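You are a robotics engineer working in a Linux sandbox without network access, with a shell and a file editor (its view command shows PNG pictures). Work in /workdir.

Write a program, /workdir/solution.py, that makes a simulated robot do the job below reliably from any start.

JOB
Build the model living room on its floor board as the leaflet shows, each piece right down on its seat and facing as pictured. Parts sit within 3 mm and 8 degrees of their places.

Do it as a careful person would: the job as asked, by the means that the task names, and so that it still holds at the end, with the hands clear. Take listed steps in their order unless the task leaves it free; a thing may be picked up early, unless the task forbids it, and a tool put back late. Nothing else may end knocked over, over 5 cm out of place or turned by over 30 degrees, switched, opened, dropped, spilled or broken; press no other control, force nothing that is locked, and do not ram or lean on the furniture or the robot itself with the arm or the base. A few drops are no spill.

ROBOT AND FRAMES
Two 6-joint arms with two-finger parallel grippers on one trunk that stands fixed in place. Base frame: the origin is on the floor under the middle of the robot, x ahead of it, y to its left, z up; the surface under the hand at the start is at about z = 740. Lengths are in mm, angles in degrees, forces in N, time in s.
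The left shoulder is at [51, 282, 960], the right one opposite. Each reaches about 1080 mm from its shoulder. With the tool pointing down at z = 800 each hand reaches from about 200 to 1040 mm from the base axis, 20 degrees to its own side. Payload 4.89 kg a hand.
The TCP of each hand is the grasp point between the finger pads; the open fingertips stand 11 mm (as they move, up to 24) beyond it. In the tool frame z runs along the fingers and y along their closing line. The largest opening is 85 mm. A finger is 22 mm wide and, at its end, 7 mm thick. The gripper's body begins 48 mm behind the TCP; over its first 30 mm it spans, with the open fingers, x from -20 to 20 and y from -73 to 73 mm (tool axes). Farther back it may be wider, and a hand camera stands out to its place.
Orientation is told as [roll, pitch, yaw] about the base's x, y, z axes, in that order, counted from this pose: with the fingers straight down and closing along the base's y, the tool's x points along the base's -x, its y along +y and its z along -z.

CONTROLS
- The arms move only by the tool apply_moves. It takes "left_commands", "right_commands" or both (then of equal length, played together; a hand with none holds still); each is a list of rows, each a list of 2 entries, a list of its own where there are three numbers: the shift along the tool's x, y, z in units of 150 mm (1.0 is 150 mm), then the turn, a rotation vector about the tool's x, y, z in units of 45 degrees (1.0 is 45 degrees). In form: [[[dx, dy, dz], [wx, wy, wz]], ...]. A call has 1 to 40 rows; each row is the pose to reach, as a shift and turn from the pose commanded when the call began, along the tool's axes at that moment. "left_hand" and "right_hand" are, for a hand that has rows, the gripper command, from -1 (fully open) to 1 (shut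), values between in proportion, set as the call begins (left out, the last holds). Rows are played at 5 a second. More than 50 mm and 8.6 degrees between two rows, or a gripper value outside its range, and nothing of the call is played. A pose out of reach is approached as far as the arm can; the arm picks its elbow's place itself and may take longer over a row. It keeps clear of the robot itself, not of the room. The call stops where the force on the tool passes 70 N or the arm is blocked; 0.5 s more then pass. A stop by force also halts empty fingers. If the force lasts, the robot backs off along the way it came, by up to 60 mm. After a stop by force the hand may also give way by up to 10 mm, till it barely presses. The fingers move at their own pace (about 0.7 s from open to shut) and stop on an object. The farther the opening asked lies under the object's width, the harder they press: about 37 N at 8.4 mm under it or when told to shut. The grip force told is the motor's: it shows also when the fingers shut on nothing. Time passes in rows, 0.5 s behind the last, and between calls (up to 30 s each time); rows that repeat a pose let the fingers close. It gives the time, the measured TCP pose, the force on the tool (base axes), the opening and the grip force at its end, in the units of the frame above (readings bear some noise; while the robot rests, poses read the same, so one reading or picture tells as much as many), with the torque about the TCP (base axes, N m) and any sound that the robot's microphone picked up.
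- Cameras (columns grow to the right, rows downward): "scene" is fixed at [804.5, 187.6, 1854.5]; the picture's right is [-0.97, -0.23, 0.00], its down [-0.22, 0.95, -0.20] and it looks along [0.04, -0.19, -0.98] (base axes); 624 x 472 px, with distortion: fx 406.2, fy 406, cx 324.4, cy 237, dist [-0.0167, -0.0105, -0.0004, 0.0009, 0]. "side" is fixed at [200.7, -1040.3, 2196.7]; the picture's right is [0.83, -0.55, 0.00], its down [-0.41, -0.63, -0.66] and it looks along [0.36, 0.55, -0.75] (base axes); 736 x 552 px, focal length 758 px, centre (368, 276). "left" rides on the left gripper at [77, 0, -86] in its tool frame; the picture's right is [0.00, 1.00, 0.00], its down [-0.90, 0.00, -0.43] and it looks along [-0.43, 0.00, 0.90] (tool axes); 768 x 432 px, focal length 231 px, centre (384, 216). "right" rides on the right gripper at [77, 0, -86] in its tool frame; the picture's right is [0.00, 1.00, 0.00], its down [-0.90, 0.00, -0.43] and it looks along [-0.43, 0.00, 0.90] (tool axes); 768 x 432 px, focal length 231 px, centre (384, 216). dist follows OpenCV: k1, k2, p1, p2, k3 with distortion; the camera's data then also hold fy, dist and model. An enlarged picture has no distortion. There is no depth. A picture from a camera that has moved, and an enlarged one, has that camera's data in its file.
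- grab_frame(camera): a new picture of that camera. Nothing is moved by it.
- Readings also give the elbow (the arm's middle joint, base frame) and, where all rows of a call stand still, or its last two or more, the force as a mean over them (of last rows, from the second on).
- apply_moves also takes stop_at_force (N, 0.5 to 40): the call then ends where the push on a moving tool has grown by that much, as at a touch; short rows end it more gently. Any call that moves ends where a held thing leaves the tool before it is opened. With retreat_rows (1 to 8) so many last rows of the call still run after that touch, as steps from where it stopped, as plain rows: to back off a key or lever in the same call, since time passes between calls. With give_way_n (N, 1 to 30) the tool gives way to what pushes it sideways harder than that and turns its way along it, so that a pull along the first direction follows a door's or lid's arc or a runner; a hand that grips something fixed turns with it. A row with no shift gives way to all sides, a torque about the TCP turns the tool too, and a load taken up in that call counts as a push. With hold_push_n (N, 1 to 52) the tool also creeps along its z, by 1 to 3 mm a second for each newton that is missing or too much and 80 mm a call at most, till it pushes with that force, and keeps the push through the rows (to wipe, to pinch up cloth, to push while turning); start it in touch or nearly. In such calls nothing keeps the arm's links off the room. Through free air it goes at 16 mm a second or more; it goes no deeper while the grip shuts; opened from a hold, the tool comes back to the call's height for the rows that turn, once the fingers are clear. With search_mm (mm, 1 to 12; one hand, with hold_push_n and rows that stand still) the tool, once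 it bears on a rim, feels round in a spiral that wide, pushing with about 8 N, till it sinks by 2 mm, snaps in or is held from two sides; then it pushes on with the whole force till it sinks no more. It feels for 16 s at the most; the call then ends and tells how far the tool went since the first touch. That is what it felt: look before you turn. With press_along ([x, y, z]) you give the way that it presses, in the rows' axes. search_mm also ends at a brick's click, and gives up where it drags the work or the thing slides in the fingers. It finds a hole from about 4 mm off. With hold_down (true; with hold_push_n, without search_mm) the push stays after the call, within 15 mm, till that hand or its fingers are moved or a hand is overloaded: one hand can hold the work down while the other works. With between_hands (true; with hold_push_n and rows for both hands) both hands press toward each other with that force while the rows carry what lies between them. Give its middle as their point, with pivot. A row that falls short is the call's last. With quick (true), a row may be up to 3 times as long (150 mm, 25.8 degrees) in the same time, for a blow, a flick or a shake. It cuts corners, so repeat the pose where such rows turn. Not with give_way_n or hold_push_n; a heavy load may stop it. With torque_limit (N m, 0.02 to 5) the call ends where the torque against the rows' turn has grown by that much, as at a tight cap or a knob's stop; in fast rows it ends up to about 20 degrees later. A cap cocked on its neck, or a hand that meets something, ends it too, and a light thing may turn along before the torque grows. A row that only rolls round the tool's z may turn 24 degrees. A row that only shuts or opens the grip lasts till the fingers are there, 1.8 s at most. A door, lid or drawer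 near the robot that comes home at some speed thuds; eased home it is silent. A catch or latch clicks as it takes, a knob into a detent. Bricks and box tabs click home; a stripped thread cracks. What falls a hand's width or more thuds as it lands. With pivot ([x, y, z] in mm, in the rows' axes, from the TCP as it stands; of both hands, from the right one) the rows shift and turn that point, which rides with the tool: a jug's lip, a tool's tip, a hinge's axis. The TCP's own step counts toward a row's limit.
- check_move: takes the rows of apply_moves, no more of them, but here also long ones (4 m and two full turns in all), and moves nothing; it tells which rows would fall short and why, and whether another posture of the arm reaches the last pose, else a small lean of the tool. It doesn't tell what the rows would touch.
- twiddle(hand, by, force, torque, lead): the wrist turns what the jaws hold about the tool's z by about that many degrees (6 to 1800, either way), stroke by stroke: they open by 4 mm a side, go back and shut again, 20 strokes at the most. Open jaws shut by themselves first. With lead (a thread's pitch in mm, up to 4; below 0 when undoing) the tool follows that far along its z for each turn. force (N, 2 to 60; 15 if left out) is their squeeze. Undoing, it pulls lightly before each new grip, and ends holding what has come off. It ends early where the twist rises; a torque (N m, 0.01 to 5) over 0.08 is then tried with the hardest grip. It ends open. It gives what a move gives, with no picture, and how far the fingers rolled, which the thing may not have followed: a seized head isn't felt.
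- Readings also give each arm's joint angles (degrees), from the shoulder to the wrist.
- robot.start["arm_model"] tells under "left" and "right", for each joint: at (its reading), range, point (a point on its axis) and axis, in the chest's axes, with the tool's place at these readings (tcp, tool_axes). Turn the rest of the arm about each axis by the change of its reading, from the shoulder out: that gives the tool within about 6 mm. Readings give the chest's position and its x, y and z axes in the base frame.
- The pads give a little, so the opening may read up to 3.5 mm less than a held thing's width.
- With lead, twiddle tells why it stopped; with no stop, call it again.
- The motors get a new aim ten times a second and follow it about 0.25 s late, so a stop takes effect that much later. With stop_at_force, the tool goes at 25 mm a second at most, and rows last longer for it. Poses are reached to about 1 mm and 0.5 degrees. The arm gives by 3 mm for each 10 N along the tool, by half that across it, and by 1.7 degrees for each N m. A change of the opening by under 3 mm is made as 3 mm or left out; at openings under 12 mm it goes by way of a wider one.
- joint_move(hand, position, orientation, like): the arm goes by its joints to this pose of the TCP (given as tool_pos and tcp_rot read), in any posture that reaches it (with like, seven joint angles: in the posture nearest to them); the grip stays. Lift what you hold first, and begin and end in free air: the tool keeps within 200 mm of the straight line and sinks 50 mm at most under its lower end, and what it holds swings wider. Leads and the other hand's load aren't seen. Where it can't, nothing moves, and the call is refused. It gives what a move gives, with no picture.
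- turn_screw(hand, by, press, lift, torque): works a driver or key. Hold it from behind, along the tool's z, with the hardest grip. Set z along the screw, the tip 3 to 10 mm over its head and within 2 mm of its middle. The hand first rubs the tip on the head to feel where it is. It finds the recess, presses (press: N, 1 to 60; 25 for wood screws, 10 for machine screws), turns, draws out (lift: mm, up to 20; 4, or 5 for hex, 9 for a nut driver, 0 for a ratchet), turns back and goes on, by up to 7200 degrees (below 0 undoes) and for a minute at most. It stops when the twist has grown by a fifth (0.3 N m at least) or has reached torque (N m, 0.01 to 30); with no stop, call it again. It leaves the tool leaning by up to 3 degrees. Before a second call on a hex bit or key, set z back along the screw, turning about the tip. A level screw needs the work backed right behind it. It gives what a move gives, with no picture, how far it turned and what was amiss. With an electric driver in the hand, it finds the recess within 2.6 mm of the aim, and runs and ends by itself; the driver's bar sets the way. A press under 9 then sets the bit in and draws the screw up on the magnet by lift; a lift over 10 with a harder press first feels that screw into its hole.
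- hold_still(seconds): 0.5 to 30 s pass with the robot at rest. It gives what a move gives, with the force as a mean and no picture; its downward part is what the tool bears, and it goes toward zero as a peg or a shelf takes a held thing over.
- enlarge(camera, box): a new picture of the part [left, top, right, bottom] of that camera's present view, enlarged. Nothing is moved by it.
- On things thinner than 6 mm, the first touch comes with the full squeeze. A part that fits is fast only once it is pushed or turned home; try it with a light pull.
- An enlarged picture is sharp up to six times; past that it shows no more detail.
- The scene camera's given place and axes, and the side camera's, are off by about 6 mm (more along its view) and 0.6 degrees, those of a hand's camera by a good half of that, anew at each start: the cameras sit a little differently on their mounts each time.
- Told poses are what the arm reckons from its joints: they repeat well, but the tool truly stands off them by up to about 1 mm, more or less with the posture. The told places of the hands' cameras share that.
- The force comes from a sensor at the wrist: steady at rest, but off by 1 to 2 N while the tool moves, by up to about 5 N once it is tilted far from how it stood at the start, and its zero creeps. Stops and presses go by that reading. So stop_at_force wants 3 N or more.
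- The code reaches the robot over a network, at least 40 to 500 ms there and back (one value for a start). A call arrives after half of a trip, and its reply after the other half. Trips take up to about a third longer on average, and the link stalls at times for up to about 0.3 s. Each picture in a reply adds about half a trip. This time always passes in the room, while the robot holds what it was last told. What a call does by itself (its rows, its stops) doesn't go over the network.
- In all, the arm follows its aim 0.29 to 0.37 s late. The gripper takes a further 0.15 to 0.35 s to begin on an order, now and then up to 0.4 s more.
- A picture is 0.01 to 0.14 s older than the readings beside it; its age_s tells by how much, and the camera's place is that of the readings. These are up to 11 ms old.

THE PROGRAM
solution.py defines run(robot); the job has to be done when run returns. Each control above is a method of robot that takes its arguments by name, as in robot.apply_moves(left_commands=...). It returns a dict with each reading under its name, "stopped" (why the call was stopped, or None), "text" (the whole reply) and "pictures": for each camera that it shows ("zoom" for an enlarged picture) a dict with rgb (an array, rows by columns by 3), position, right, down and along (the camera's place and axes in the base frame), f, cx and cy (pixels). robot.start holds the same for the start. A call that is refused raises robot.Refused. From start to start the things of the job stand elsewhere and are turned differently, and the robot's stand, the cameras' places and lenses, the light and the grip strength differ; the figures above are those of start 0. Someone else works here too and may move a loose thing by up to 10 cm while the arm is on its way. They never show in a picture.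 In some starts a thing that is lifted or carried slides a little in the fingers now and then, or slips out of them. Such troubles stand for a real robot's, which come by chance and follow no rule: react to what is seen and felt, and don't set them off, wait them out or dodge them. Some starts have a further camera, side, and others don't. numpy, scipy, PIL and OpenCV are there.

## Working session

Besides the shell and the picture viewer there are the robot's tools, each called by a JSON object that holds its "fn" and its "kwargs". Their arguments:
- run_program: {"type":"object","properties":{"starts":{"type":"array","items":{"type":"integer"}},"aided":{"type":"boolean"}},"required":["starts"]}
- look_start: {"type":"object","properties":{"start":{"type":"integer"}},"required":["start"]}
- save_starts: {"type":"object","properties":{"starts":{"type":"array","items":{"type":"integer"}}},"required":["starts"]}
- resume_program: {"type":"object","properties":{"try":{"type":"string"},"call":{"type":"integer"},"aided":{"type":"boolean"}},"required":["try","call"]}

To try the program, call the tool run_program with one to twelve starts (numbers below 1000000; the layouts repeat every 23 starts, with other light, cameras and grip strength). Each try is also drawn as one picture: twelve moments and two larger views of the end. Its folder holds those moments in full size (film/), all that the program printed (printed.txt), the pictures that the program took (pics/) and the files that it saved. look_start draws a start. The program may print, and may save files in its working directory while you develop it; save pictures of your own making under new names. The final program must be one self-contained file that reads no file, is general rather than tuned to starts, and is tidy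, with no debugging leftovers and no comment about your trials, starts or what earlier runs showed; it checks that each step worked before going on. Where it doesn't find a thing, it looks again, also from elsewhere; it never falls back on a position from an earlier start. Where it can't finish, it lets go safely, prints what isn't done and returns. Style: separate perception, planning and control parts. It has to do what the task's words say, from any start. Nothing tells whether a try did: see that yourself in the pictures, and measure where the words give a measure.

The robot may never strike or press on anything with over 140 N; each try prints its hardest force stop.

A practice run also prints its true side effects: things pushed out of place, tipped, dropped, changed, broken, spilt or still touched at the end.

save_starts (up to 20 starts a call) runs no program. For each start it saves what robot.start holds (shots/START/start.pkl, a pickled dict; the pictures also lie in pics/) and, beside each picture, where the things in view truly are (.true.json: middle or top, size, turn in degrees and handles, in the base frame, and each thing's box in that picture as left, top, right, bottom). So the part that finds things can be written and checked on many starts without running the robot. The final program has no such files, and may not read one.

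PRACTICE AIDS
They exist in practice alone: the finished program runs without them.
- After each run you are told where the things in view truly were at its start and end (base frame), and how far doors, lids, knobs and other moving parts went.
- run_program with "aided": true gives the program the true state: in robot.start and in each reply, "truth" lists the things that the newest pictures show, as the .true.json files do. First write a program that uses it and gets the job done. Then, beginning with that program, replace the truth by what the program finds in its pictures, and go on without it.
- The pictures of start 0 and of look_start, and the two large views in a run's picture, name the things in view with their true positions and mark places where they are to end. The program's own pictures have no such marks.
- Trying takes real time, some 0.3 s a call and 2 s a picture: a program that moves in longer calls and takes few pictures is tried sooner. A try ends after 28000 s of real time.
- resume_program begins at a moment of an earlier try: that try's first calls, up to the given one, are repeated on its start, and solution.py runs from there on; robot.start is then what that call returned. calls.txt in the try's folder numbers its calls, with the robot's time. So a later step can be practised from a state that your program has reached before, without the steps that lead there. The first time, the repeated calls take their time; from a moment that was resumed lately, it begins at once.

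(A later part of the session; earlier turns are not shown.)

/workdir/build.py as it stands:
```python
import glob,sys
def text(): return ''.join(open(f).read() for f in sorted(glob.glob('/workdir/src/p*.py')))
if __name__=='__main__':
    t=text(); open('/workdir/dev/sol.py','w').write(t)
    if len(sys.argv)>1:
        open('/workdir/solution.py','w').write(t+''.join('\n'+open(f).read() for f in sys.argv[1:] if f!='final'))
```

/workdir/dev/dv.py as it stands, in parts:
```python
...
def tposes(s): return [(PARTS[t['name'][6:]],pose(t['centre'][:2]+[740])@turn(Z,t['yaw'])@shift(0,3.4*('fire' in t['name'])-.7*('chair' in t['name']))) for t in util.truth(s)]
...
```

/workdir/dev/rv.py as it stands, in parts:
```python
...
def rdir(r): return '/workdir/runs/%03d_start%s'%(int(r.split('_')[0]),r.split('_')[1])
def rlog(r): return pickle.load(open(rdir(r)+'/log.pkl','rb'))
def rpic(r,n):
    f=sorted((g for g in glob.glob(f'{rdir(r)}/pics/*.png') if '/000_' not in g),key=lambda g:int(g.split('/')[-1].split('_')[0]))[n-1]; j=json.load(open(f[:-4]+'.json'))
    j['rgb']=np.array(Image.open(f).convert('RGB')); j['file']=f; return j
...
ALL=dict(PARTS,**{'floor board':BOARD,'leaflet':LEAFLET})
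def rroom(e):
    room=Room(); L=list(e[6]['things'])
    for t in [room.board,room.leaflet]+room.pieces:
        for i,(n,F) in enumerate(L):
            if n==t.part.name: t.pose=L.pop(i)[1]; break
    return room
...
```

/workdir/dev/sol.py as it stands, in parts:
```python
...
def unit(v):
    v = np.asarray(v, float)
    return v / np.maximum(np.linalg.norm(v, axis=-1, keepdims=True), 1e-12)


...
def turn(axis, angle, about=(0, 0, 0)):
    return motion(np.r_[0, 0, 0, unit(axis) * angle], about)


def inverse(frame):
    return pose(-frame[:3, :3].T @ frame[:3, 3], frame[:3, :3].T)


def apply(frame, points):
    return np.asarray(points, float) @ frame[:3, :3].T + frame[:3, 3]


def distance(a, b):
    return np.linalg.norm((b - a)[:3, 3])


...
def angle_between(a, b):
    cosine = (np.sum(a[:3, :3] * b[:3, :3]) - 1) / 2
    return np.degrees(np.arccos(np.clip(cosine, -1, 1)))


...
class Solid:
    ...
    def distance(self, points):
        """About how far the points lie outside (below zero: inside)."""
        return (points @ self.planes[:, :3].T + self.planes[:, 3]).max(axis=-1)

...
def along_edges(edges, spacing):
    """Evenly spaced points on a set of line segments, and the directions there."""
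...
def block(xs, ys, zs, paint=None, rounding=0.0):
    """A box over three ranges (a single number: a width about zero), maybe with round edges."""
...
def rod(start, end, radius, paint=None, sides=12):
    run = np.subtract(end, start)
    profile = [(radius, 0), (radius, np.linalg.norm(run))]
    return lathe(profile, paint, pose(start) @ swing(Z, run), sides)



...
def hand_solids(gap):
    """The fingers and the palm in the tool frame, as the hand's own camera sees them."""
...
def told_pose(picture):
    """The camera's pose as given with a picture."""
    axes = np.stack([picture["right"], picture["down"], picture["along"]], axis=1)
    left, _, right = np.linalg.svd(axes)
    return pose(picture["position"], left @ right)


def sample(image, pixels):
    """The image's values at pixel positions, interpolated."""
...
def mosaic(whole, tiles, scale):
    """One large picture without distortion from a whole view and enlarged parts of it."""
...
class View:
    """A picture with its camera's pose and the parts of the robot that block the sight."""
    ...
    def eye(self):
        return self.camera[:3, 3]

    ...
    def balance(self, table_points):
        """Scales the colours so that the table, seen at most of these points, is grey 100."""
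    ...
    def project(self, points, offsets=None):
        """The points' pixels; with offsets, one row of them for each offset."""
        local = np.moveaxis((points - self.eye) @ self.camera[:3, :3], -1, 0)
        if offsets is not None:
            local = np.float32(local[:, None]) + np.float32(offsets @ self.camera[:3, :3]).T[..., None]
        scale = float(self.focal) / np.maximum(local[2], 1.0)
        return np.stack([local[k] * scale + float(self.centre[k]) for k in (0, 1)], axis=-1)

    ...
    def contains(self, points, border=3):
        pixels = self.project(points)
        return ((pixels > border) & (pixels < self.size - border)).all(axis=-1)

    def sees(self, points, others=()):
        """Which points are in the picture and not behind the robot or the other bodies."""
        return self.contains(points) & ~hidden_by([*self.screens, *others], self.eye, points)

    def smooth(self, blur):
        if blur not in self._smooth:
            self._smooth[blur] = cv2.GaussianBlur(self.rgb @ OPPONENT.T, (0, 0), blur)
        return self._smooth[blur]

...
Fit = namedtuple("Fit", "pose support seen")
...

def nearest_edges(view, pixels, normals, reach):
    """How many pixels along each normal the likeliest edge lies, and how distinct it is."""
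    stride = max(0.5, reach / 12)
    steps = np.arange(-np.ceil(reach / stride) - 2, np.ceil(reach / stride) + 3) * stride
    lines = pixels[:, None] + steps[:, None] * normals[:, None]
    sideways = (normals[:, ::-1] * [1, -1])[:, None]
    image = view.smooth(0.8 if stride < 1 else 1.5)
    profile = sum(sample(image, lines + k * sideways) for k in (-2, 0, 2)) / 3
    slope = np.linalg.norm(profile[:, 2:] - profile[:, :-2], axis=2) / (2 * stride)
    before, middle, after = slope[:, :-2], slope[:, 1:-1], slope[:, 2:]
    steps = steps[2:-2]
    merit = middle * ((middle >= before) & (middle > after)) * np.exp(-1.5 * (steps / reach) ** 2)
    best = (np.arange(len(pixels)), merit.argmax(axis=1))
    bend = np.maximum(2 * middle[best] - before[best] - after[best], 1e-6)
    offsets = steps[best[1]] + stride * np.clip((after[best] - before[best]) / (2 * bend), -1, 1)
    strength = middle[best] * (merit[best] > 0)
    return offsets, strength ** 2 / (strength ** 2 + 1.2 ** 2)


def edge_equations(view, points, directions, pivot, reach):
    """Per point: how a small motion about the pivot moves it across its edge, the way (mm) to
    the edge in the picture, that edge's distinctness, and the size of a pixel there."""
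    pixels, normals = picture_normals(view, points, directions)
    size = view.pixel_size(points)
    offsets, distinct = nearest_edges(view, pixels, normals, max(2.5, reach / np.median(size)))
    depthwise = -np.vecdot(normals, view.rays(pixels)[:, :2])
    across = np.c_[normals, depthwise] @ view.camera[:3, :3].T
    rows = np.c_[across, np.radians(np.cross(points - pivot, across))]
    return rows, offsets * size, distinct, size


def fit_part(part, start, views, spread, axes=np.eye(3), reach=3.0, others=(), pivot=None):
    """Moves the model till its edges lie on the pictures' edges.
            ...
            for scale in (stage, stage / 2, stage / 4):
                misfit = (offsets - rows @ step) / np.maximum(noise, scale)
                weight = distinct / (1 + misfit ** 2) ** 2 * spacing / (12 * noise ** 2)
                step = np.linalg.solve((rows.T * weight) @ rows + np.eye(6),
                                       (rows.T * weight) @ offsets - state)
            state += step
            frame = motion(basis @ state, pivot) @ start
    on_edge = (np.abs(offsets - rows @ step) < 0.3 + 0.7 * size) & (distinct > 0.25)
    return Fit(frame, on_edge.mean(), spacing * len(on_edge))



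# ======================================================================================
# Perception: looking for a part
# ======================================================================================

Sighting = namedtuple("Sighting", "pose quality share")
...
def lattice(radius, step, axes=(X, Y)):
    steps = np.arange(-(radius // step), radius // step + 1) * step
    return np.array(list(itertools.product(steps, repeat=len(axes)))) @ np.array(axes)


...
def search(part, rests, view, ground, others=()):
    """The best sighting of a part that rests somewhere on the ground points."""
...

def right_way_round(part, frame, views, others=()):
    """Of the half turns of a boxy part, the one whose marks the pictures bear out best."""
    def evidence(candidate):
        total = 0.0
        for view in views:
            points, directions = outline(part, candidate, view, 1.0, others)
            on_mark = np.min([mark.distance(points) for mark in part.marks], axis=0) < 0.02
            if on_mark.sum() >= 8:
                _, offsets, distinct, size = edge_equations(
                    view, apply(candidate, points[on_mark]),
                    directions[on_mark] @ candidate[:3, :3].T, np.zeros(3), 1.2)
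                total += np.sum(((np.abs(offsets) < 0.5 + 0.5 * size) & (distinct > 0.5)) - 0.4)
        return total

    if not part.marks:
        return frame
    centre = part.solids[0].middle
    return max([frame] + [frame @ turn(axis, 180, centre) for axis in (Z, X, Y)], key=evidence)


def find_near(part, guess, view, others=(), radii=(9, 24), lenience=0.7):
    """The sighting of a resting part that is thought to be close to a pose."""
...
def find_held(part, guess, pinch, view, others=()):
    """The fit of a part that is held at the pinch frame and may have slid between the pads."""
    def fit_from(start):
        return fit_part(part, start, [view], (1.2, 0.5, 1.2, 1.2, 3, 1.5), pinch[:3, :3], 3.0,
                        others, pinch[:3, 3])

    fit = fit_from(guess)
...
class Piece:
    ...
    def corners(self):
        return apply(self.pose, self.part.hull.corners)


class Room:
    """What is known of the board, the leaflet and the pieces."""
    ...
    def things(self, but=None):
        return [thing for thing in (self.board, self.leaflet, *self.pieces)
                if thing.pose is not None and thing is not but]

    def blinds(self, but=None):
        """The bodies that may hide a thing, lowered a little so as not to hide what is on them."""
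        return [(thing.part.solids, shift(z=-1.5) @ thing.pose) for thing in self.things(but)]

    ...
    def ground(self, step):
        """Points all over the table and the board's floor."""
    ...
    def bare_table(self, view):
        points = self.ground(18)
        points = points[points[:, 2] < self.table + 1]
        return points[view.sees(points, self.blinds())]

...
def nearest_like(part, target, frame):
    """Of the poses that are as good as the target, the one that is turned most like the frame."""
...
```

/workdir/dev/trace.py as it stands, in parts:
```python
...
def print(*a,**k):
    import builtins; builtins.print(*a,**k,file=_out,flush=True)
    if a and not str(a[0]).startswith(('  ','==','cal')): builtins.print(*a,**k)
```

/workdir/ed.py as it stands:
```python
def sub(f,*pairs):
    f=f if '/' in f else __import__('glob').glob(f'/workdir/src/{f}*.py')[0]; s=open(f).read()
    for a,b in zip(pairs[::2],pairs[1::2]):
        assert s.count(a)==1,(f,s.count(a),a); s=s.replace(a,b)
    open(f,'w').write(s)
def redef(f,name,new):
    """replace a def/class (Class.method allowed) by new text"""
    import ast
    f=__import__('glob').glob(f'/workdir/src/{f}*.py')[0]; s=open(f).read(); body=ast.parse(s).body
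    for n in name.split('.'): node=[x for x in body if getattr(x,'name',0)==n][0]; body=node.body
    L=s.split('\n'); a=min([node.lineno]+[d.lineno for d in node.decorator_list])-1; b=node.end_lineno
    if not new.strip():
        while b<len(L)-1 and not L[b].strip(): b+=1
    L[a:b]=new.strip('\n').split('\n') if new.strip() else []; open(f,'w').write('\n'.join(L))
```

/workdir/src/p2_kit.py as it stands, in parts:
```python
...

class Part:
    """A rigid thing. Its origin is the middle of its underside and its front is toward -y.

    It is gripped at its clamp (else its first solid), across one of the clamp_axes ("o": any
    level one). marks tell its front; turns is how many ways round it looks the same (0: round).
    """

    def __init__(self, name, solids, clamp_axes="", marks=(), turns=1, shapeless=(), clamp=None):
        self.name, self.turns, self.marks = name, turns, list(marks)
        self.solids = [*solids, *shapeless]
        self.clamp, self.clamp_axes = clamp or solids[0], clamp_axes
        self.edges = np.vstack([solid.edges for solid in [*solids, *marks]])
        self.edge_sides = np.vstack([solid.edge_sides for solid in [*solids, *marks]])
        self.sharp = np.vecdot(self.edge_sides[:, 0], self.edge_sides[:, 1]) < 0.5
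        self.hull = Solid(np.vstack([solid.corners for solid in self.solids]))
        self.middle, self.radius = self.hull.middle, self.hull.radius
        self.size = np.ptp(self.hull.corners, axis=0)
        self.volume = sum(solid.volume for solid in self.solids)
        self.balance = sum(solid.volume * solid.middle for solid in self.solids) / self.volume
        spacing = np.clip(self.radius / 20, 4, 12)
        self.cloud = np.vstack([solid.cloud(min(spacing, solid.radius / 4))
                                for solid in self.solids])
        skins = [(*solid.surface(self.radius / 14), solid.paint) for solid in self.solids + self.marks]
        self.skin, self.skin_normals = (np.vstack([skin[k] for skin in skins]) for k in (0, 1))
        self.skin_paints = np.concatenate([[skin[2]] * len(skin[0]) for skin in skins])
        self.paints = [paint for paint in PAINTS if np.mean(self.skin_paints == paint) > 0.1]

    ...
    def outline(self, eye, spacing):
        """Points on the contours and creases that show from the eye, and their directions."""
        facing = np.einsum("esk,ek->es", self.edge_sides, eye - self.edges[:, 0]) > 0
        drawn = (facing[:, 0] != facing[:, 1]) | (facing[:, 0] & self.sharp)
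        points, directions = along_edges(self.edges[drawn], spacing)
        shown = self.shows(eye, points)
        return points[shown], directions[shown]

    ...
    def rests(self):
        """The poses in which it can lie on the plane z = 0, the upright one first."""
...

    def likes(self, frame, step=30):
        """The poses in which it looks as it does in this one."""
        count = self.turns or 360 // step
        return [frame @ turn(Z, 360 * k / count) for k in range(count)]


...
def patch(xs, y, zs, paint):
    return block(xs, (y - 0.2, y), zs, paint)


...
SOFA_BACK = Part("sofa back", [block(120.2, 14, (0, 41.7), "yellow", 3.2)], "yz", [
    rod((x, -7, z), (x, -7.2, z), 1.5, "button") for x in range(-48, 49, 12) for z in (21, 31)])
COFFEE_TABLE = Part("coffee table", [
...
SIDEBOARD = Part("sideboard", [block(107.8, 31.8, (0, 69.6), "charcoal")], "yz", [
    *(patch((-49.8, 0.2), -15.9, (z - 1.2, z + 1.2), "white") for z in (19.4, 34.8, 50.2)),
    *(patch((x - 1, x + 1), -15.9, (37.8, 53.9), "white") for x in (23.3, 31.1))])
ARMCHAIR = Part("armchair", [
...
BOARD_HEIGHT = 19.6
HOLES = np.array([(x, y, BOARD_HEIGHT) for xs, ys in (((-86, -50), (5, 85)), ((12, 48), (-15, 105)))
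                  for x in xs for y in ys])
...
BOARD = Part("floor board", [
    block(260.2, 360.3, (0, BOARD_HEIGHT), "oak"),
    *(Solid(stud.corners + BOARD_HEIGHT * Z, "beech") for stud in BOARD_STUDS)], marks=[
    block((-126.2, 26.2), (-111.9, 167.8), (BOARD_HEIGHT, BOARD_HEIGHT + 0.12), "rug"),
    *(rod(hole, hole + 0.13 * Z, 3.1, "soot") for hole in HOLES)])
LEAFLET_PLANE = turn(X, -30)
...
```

View /workdir/tmp/a.png

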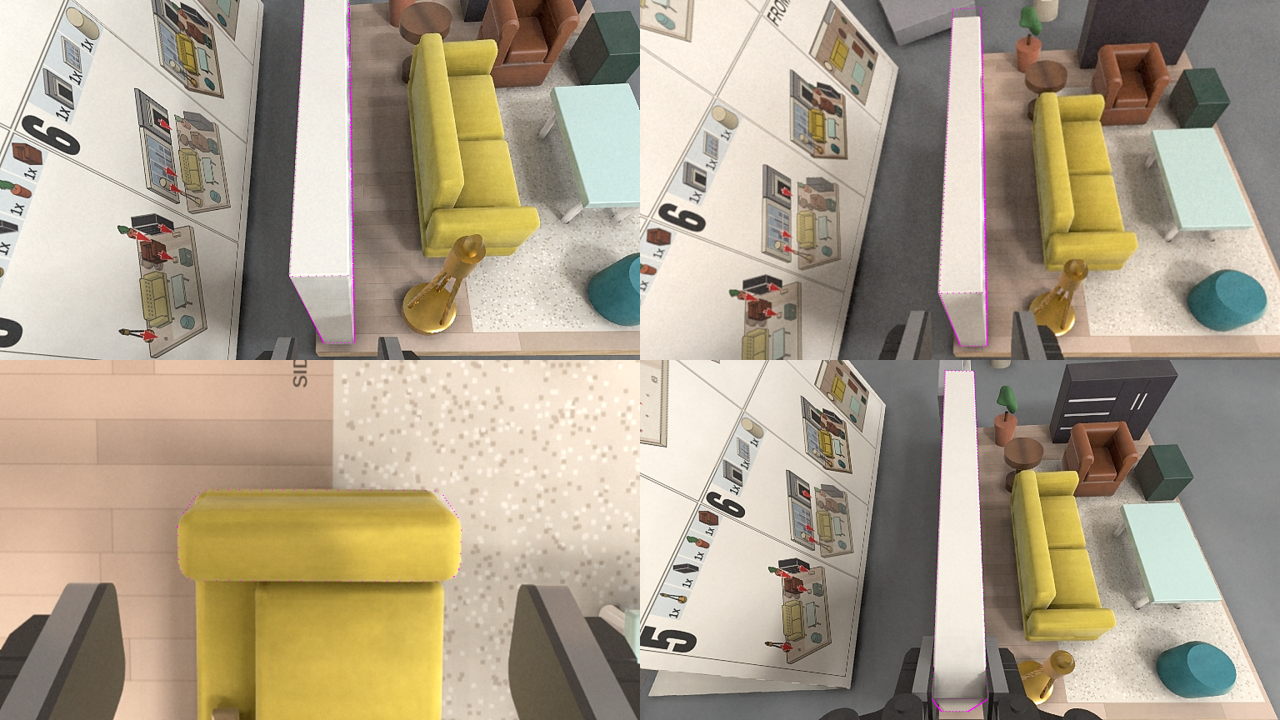

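```bash
cd /workdir && cat >> dev/rv.py <<'E'
import functools
@functools.cache
def rfiles(r): return sorted((g for g in glob.glob(f'{rdir(r)}/pics/*.png') if '/000_' not in g),key=lambda g:int(g.split('/')[-1].split('_')[0]))
def overview(r,n=1,L=None):
    L=L or rlog(r); whole=rpic(r,n); tiles=[]
    for k in range(n+1,n+14):
        p=rpic(r,k)
        if 'zoom' not in p['file'] or np.linalg.norm(np.subtract(p['position'],whole['position']))>1: break
        tiles.append(p)
    es=[e for e in L if e[0]=='fit' and e[1] in('search','near') and e[2]!='floor board' and np.linalg.norm(e[5][:3,3]-whole['position'])<80 and e[4]>=n]
    v=View(mosaic(whole,tiles,2.5),told_pose(whole)); room=rroom(es[0]); v.balance((Room() if n==1 else room).bare_table(v)); v.camera=es[0][5]
    return v,room
def handview(r,e):
    """the view of a logged fit, with screens and balance"""
    room=rroom(e); p=rpic(r,e[4]); tool,gap=min(e[6]['arms'].values(),key=lambda a:distance(a[0],e[5])); sc=[(hand_solids(round(gap)),tool)]
    v=View(p,e[5],sc)
    if 'zoom' not in p['file']: v.balance(room.bare_table(v)); return v,room
    w=View(rpic(r,e[4]-1),e[5],sc); w.balance(room.bare_table(w))
    grid=(lattice(0.45,0.05)[:,:2]+0.5)*v.size; iw=(grid-v.centre)*w.focal/v.focal+w.centre
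    v.rgb*=np.median((sample(w.rgb,iw)+1)/(sample(v.rgb,grid)+1),axis=0); return v,room
def piece_of(room,e,F): return min((t for t in room.things() if t.part.name==e[2]),key=lambda t:distance(t.pose,F))
E
cat > dev/reg.py <<'E'
from rv import *
import collections
S=collections.defaultdict(list)
for r in sys.argv[1:]:
    L=rlog(r)
    for e in L:
        if e[0]!='fit' or e[1]=='search' or e[5][2,3]>1500 or e[4]>260: continue
        v,room=handview(r,e); part=ALL[e[2]]; g=e[6].get('guess',e[3]); pc=piece_of(room,e,g); o=room.blinds(pc)
        if e[1]=='near':
            s=find_near(part,g,v,o); q=s.quality; F=s.pose
            if part.marks and q>.6:
                R=right_way_round(part,F,v,o); R=R if isinstance(R,np.ndarray) else R[0]
                if R[0,1]<0 or R[2,2]<0: print(r,e[4],e[2],'faces away',F[0,1]>0)
        if e[1]=='held': f=find_held(part,g,e[6]['pinch'],v,o); q,F=f.support,f.pose
        if e[1]=='board': f=fit_part(BOARD,room.board.pose,[v],(.7,.7,.7,.01,.01,.01),reach=2.5,others=o); q,F=(f.support if f.seen>150 else np.nan),f.pose
        if e[1]=='seat': g=pc.pose; f=refit(part,g,v,(1,1,1.5,1.5,1.5,2),others=o); q,F=f.support,f.pose
        S[e[1]].append(q)
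        if q<.62 or e[1] in('held','seat') and (np.linalg.norm(apply(F,part.middle)-apply(g,part.middle))>2.2 or angle_between(F,nearest_like(part,g,F))>2.2): print(r,e[1],e[4],e[2],f'{q:.2f} d{np.linalg.norm(apply(F,part.middle)-apply(g,part.middle)):.1f} a{angle_between(F,g):.1f}')
for k,x in S.items(): print(k,len(x),np.nanpercentile(x,[2,10,50]))
E
cat > dev/regs.py <<'E'
from rv import *
# scene search: quality at the true place against the best false one
for r in sys.argv[1:]:
    s=int(r.split('_')[1])%23; v,room=overview(r); T=tposes(s); out=r; t0=time.time()
    for p in room.pieces: p.pose=None
    b=search(BOARD,[np.eye(4)],v,room.ground(8)*[1,1,0]+740*Z); out+=f' board {b.quality:.2f}'
    g=room.ground(3); g=g[v.contains(g)]
    for part in sorted({p for p,_ in T},key=lambda p:-p.radius):
        Fs=[F for p,F in T if p is part]; d=np.min([np.linalg.norm(g[:,:2]-F[:2,3],axis=1) for F in Fs],axis=0)
        o=room.blinds()+[(p.solids,F) for p,F in T if p.radius>part.radius]; t=time.time()
        a=search(part,[np.eye(4)],v,g[d<40],o); f=search(part,[np.eye(4)],v,g[d>part.radius*1.6],o+[(part.solids,F) for F in Fs])
        h=search(part,part.falls(),v,g[d>part.radius*1.6],room.blinds()+[(p.solids,F) for p,F in T])
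        out+=f' {part.name[:2]+part.name[-2:]} {100*a.quality:.0f}'+(f'/{100*f.quality:.0f}/{100*h.quality:.0f}' if max(f.quality,h.quality)>.15 else '')+(f'({time.time()-t:.0f}s)' if time.time()-t>8 else '')
    print(out,f'{time.time()-t0:.0f}s',flush=True)
E
python3 - <<'E'
from ed import *
sub('p2','''        self.edges = np.vstack([solid.edges for solid in [*solids, *marks]])
        self.edge_sides = np.vstack([solid.edge_sides for solid in [*solids, *marks]])
''','''        self.edges = np.vstack([solid.edges for solid in solids])
        self.edge_sides = np.vstack([solid.edge_sides for solid in solids])
''','''        points, directions = along_edges(self.edges[drawn], spacing)
''','''        borders = [mark.border for mark in self.marks if mark.faces(eye)]
        points, directions = along_edges(np.vstack([self.edges[drawn], *borders]), spacing)
''','''class Part:''','''class Mark(Solid):
    """A thin patch of paint on a part, with the direction in which it faces."""

    def __init__(self, solid, normal):
        super().__init__(solid.corners, solid.paint)
        self.normal = normal
        self.border = self.edges[(self.edge_sides @ normal > 0.99).any(axis=1)]

    def faces(self, eye):
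        return unit(eye - self.middle) @ self.normal > 0.2


class Part:''','''    return block(xs, (y - 0.2, y), zs, paint)
''','''    return Mark(block(xs, (y - 0.2, y), zs, paint), -Y)


def dot(centre, normal, radius, paint):
    return Mark(rod(centre, centre + 0.15 * normal, radius, paint), normal)
''','''    rod((x, -7, z), (x, -7.2, z), 1.5, "button") for''','''    dot((x, -7, z), -Y, 1.5, "button") for''',
'''    block((-126.2, 26.2), (-111.9, 167.8), (BOARD_HEIGHT, BOARD_HEIGHT + 0.12), "rug"),
    *(rod(hole, hole + 0.13 * Z, 3.1, "soot") for hole in HOLES)])''','''    Mark(block((-126.2, 26.2), (-111.9, 167.8), (BOARD_HEIGHT, BOARD_HEIGHT + 0.12), "rug"), Z),
    *(dot(hole, Z, 3.1, "soot") for hole in HOLES)])''',
"patch((-49.8, 0.2), -15.9, (z - 1.2, z + 1.2)","patch((-49.9, 0.1), -16.2, (z - 1.2, z + 1.2)","(x - 1, x + 1), -15.9, (37.8, 53.9)","(x - 1, x + 1), -16.2, (37.3, 53.5)",
'''    def likes(self''','''    def falls(self):
        """The other poses in which it is likely to come to rest if it is dropped."""
        return [rest for rest in self.rests()[1:] if apply(rest, self.balance)[2] < 33]

    def likes(self''')
redef('p4a','nearest_edges','''
def nearest_edges(view, pixels, normals, reach, stretch):
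    """How many pixels along each normal the likeliest edge lies, and how distinct it is.

    An edge has to run on evenly for a stretch to each side, which tells it from speckles.
    """
    stride = max(0.5, reach / 12)
    steps = np.arange(-np.ceil(reach / stride) - 2, np.ceil(reach / stride) + 3) * stride
    lines = pixels[:, None] + steps[:, None] * normals[:, None]
    sideways = (normals[:, ::-1] * [1, -1])[:, None]
    profiles = sample(view.smooth(0.8 if stride < 1 else 1.5),
                      lines + np.linspace(-stretch, stretch, 5)[:, None, None, None] * sideways)
    changes = (profiles[:, :, 2:] - profiles[:, :, :-2]) / (2 * stride)
    change = changes.mean(axis=0)
    slope = np.linalg.norm(change, axis=2)
    even = np.clip(3 * np.vecdot(changes, change).min(axis=0) / (slope ** 2 + 1e-6), 0.02, 1)[:, 1:-1]
    before, middle, after = slope[:, :-2], slope[:, 1:-1], slope[:, 2:]
    steps = steps[2:-2]
    peaks = middle * ((middle >= before) & (middle > after))
    best = (np.arange(len(pixels)), (peaks * even * np.exp(-1.5 * (steps / reach) ** 2)).argmax(1))
    bend = np.maximum(2 * middle[best] - before[best] - after[best], 1e-6)
    offsets = steps[best[1]] + stride * np.clip((after[best] - before[best]) / (2 * bend), -1, 1)
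    return offsets, even[best] * peaks[best] ** 2 / (peaks[best] ** 2 + 1.2 ** 2)
''')
sub('p4a','''    offsets, distinct = nearest_edges(view, pixels, normals, max(2.5, reach / np.median(size)))
''','''    offsets, distinct = nearest_edges(view, pixels, normals, max(2.5, reach / np.median(size)),
                                      np.clip(1.5 / np.median(size), 3, 6))
''','''    return Fit(frame, on_edge.mean(), spacing * len(on_edge))
''','''    return Fit(frame, on_edge.mean(), spacing * len(on_edge))


def refit(part, guess, view, spread, **options):
    """Fits a part that is expected at the guess: a fit farther off has to be clearly better."""
    near, far = (fit_part(part, guess, [view], spread, reach=reach, **options) for reach in (1.3, 3.5))
    return far if far.support > near.support + 0.08 else near
''')
redef('p4a','right_way_round','''
def marks_match(part, frame, view, others=()):
    """How well the picture correlates with the marks on the part's front; None: not in sight."""
    if not part.marks[0].faces(apply(inverse(frame), view.eye)):
        return None
    low, high = part.solids[0].corners.min(axis=0), part.solids[0].corners.max(axis=0)
    xs, zs = np.meshgrid(*(np.arange(low[k] + 4, high[k] - 4, part.radius / 70) for k in (0, 2)))
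    points = apply(frame, np.c_[xs.ravel(), np.full(xs.size, low[1]), zs.ravel()])
    seen = view.sees(points, others).reshape(xs.shape)
    pattern = np.zeros(xs.shape, np.float32)
    for mark in part.marks:
        level = np.dstack([xs, np.full(xs.shape, mark.middle[1]), zs])
        pattern[mark.distance(level) < 0] = -1 if mark.paint in DARK_PAINTS else 1
    if seen[pattern != 0].mean() < 0.4:
        return None
    light = np.log(sample(view.smooth(0.8)[..., 0], view.project(points)) + 8).reshape(xs.shape)
    pattern, light = ((cv2.GaussianBlur(image, (0, 0), 1.2) - cv2.GaussianBlur(image, (0, 0), 6))[seen]
                      for image in (pattern, light))
    return np.mean(pattern * light) / np.sqrt(np.mean(pattern ** 2) * (np.mean(light ** 2) + 1e-4))


def right_way_round(part, frame, view, others=()):
    """Of the half turns of a boxy part, the one that its marks bear out.

    Where the side in view is plain, the front is the other one; where none is in view, it stays.
    """
    if not part.marks:
        return frame
    frames = [frame] + [frame @ turn(axis, 180, part.solids[0].middle) for axis in (Z, Y, X)]
    matches = [marks_match(part, candidate, view, others) for candidate in frames]
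    scores = [(0.25 if match is None else match) + 0.05 * candidate[2, 2]
              for match, candidate in zip(matches, frames)]
    return frames[np.argmax(np.round(scores, 3))]
''')
sub('p2','''class Mark(''','''DARK_PAINTS = ("button", "glass", "soot")


class Mark(''')
sub('p2','''}


DARK''','''}
DARK''')
sub('p4a','''        return fit_part(part, start, [view], (1.2, 0.5, 1.2, 1.2, 3, 1.5), pinch[:3, :3], 3.0,
                        others, pinch[:3, 3])
''','''        return refit(part, start, view, (1.2, 0.5, 1.2, 1.2, 2, 1.5), axes=pinch[:3, :3],
                     others=others, pivot=pinch[:3, 3])
''')
E
python3 build.py; (timeout 550 python3 dev/regs.py 11_40 11_44 11_24 > tmp/regs.txt 2>&1 &); timeout 550 python3 dev/reg.py 11_24 11_29 11_32 11_44; cat tmp/regs.txt
```

```text
11_24 board 51 floor board 0.43 d0.0 a0.0
11_24 157 sideboard faces away False
11_29 held 84 sofa arm 0.89 d4.4 a12.6
11_29 held 85 sofa arm 0.94 d2.7 a20.0
11_29 held 87 sofa arm 0.75 d25.6 a21.5
11_29 near 102 sofa arm 0.04 d26.6 a7.2
11_29 board 167 floor board 0.61 d0.2 a0.0
11_29 218 window wall faces away True
11_29 held 219 window wall 0.89 d2.9 a0.2
11_32 board 51 floor board 0.60 d0.1 a0.0
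11_32 near 65 seat cushion 0.09 d13.4 a4.3
11_32 held 159 sideboard 0.93 d3.4 a2.2
11_32 held 195 window wall 0.83 d3.8 a0.5
11_44 board 40 floor board 0.59 d0.1 a0.0
11_44 134 sideboard faces away False
11_44 held 177 window wall 0.83 d17.8 a3.3
11_44 held 183 window wall 0.70 d2.4 a1.1
11_44 near 215 lamp shade 0.30 d9.9 a0.0
11_44 near 239 lamp shade 0.22 d1.3 a0.0
near 179 [0.54 0.81 0.95]
held 285 [0.73 0.83 0.94]
board 171 [0.62 0.71 0.84]
seat 68 [0.75 0.87 0.96]
```

```bash
cd /workdir && ls && wc -l src/* && cat tmp/regs.txt | head -80; ps aux | grep python | head
```

```text
build.py
dev
ed.py
mont.py
pics
runs
shots
solution.py
src
start0
tmp
util.py
   189 src/p1_geometry.py
   245 src/p2_kit.py
   109 src/p3_robot.py
   443 src/p4a_view.py
   265 src/p4b_room.py
   471 src/p5_planning.py
   343 src/p6_control.py
    88 src/p7_job.py
  2153 total
agent     3175  0.0  0.0   7696  3284 ?        S    11:40   0:00 timeout 550 python3 dev/regs.py 11_40 11_44 11_24
agent     3203  0.0  0.0   4320  2648 ?        S    11:42   0:00 grep python
```

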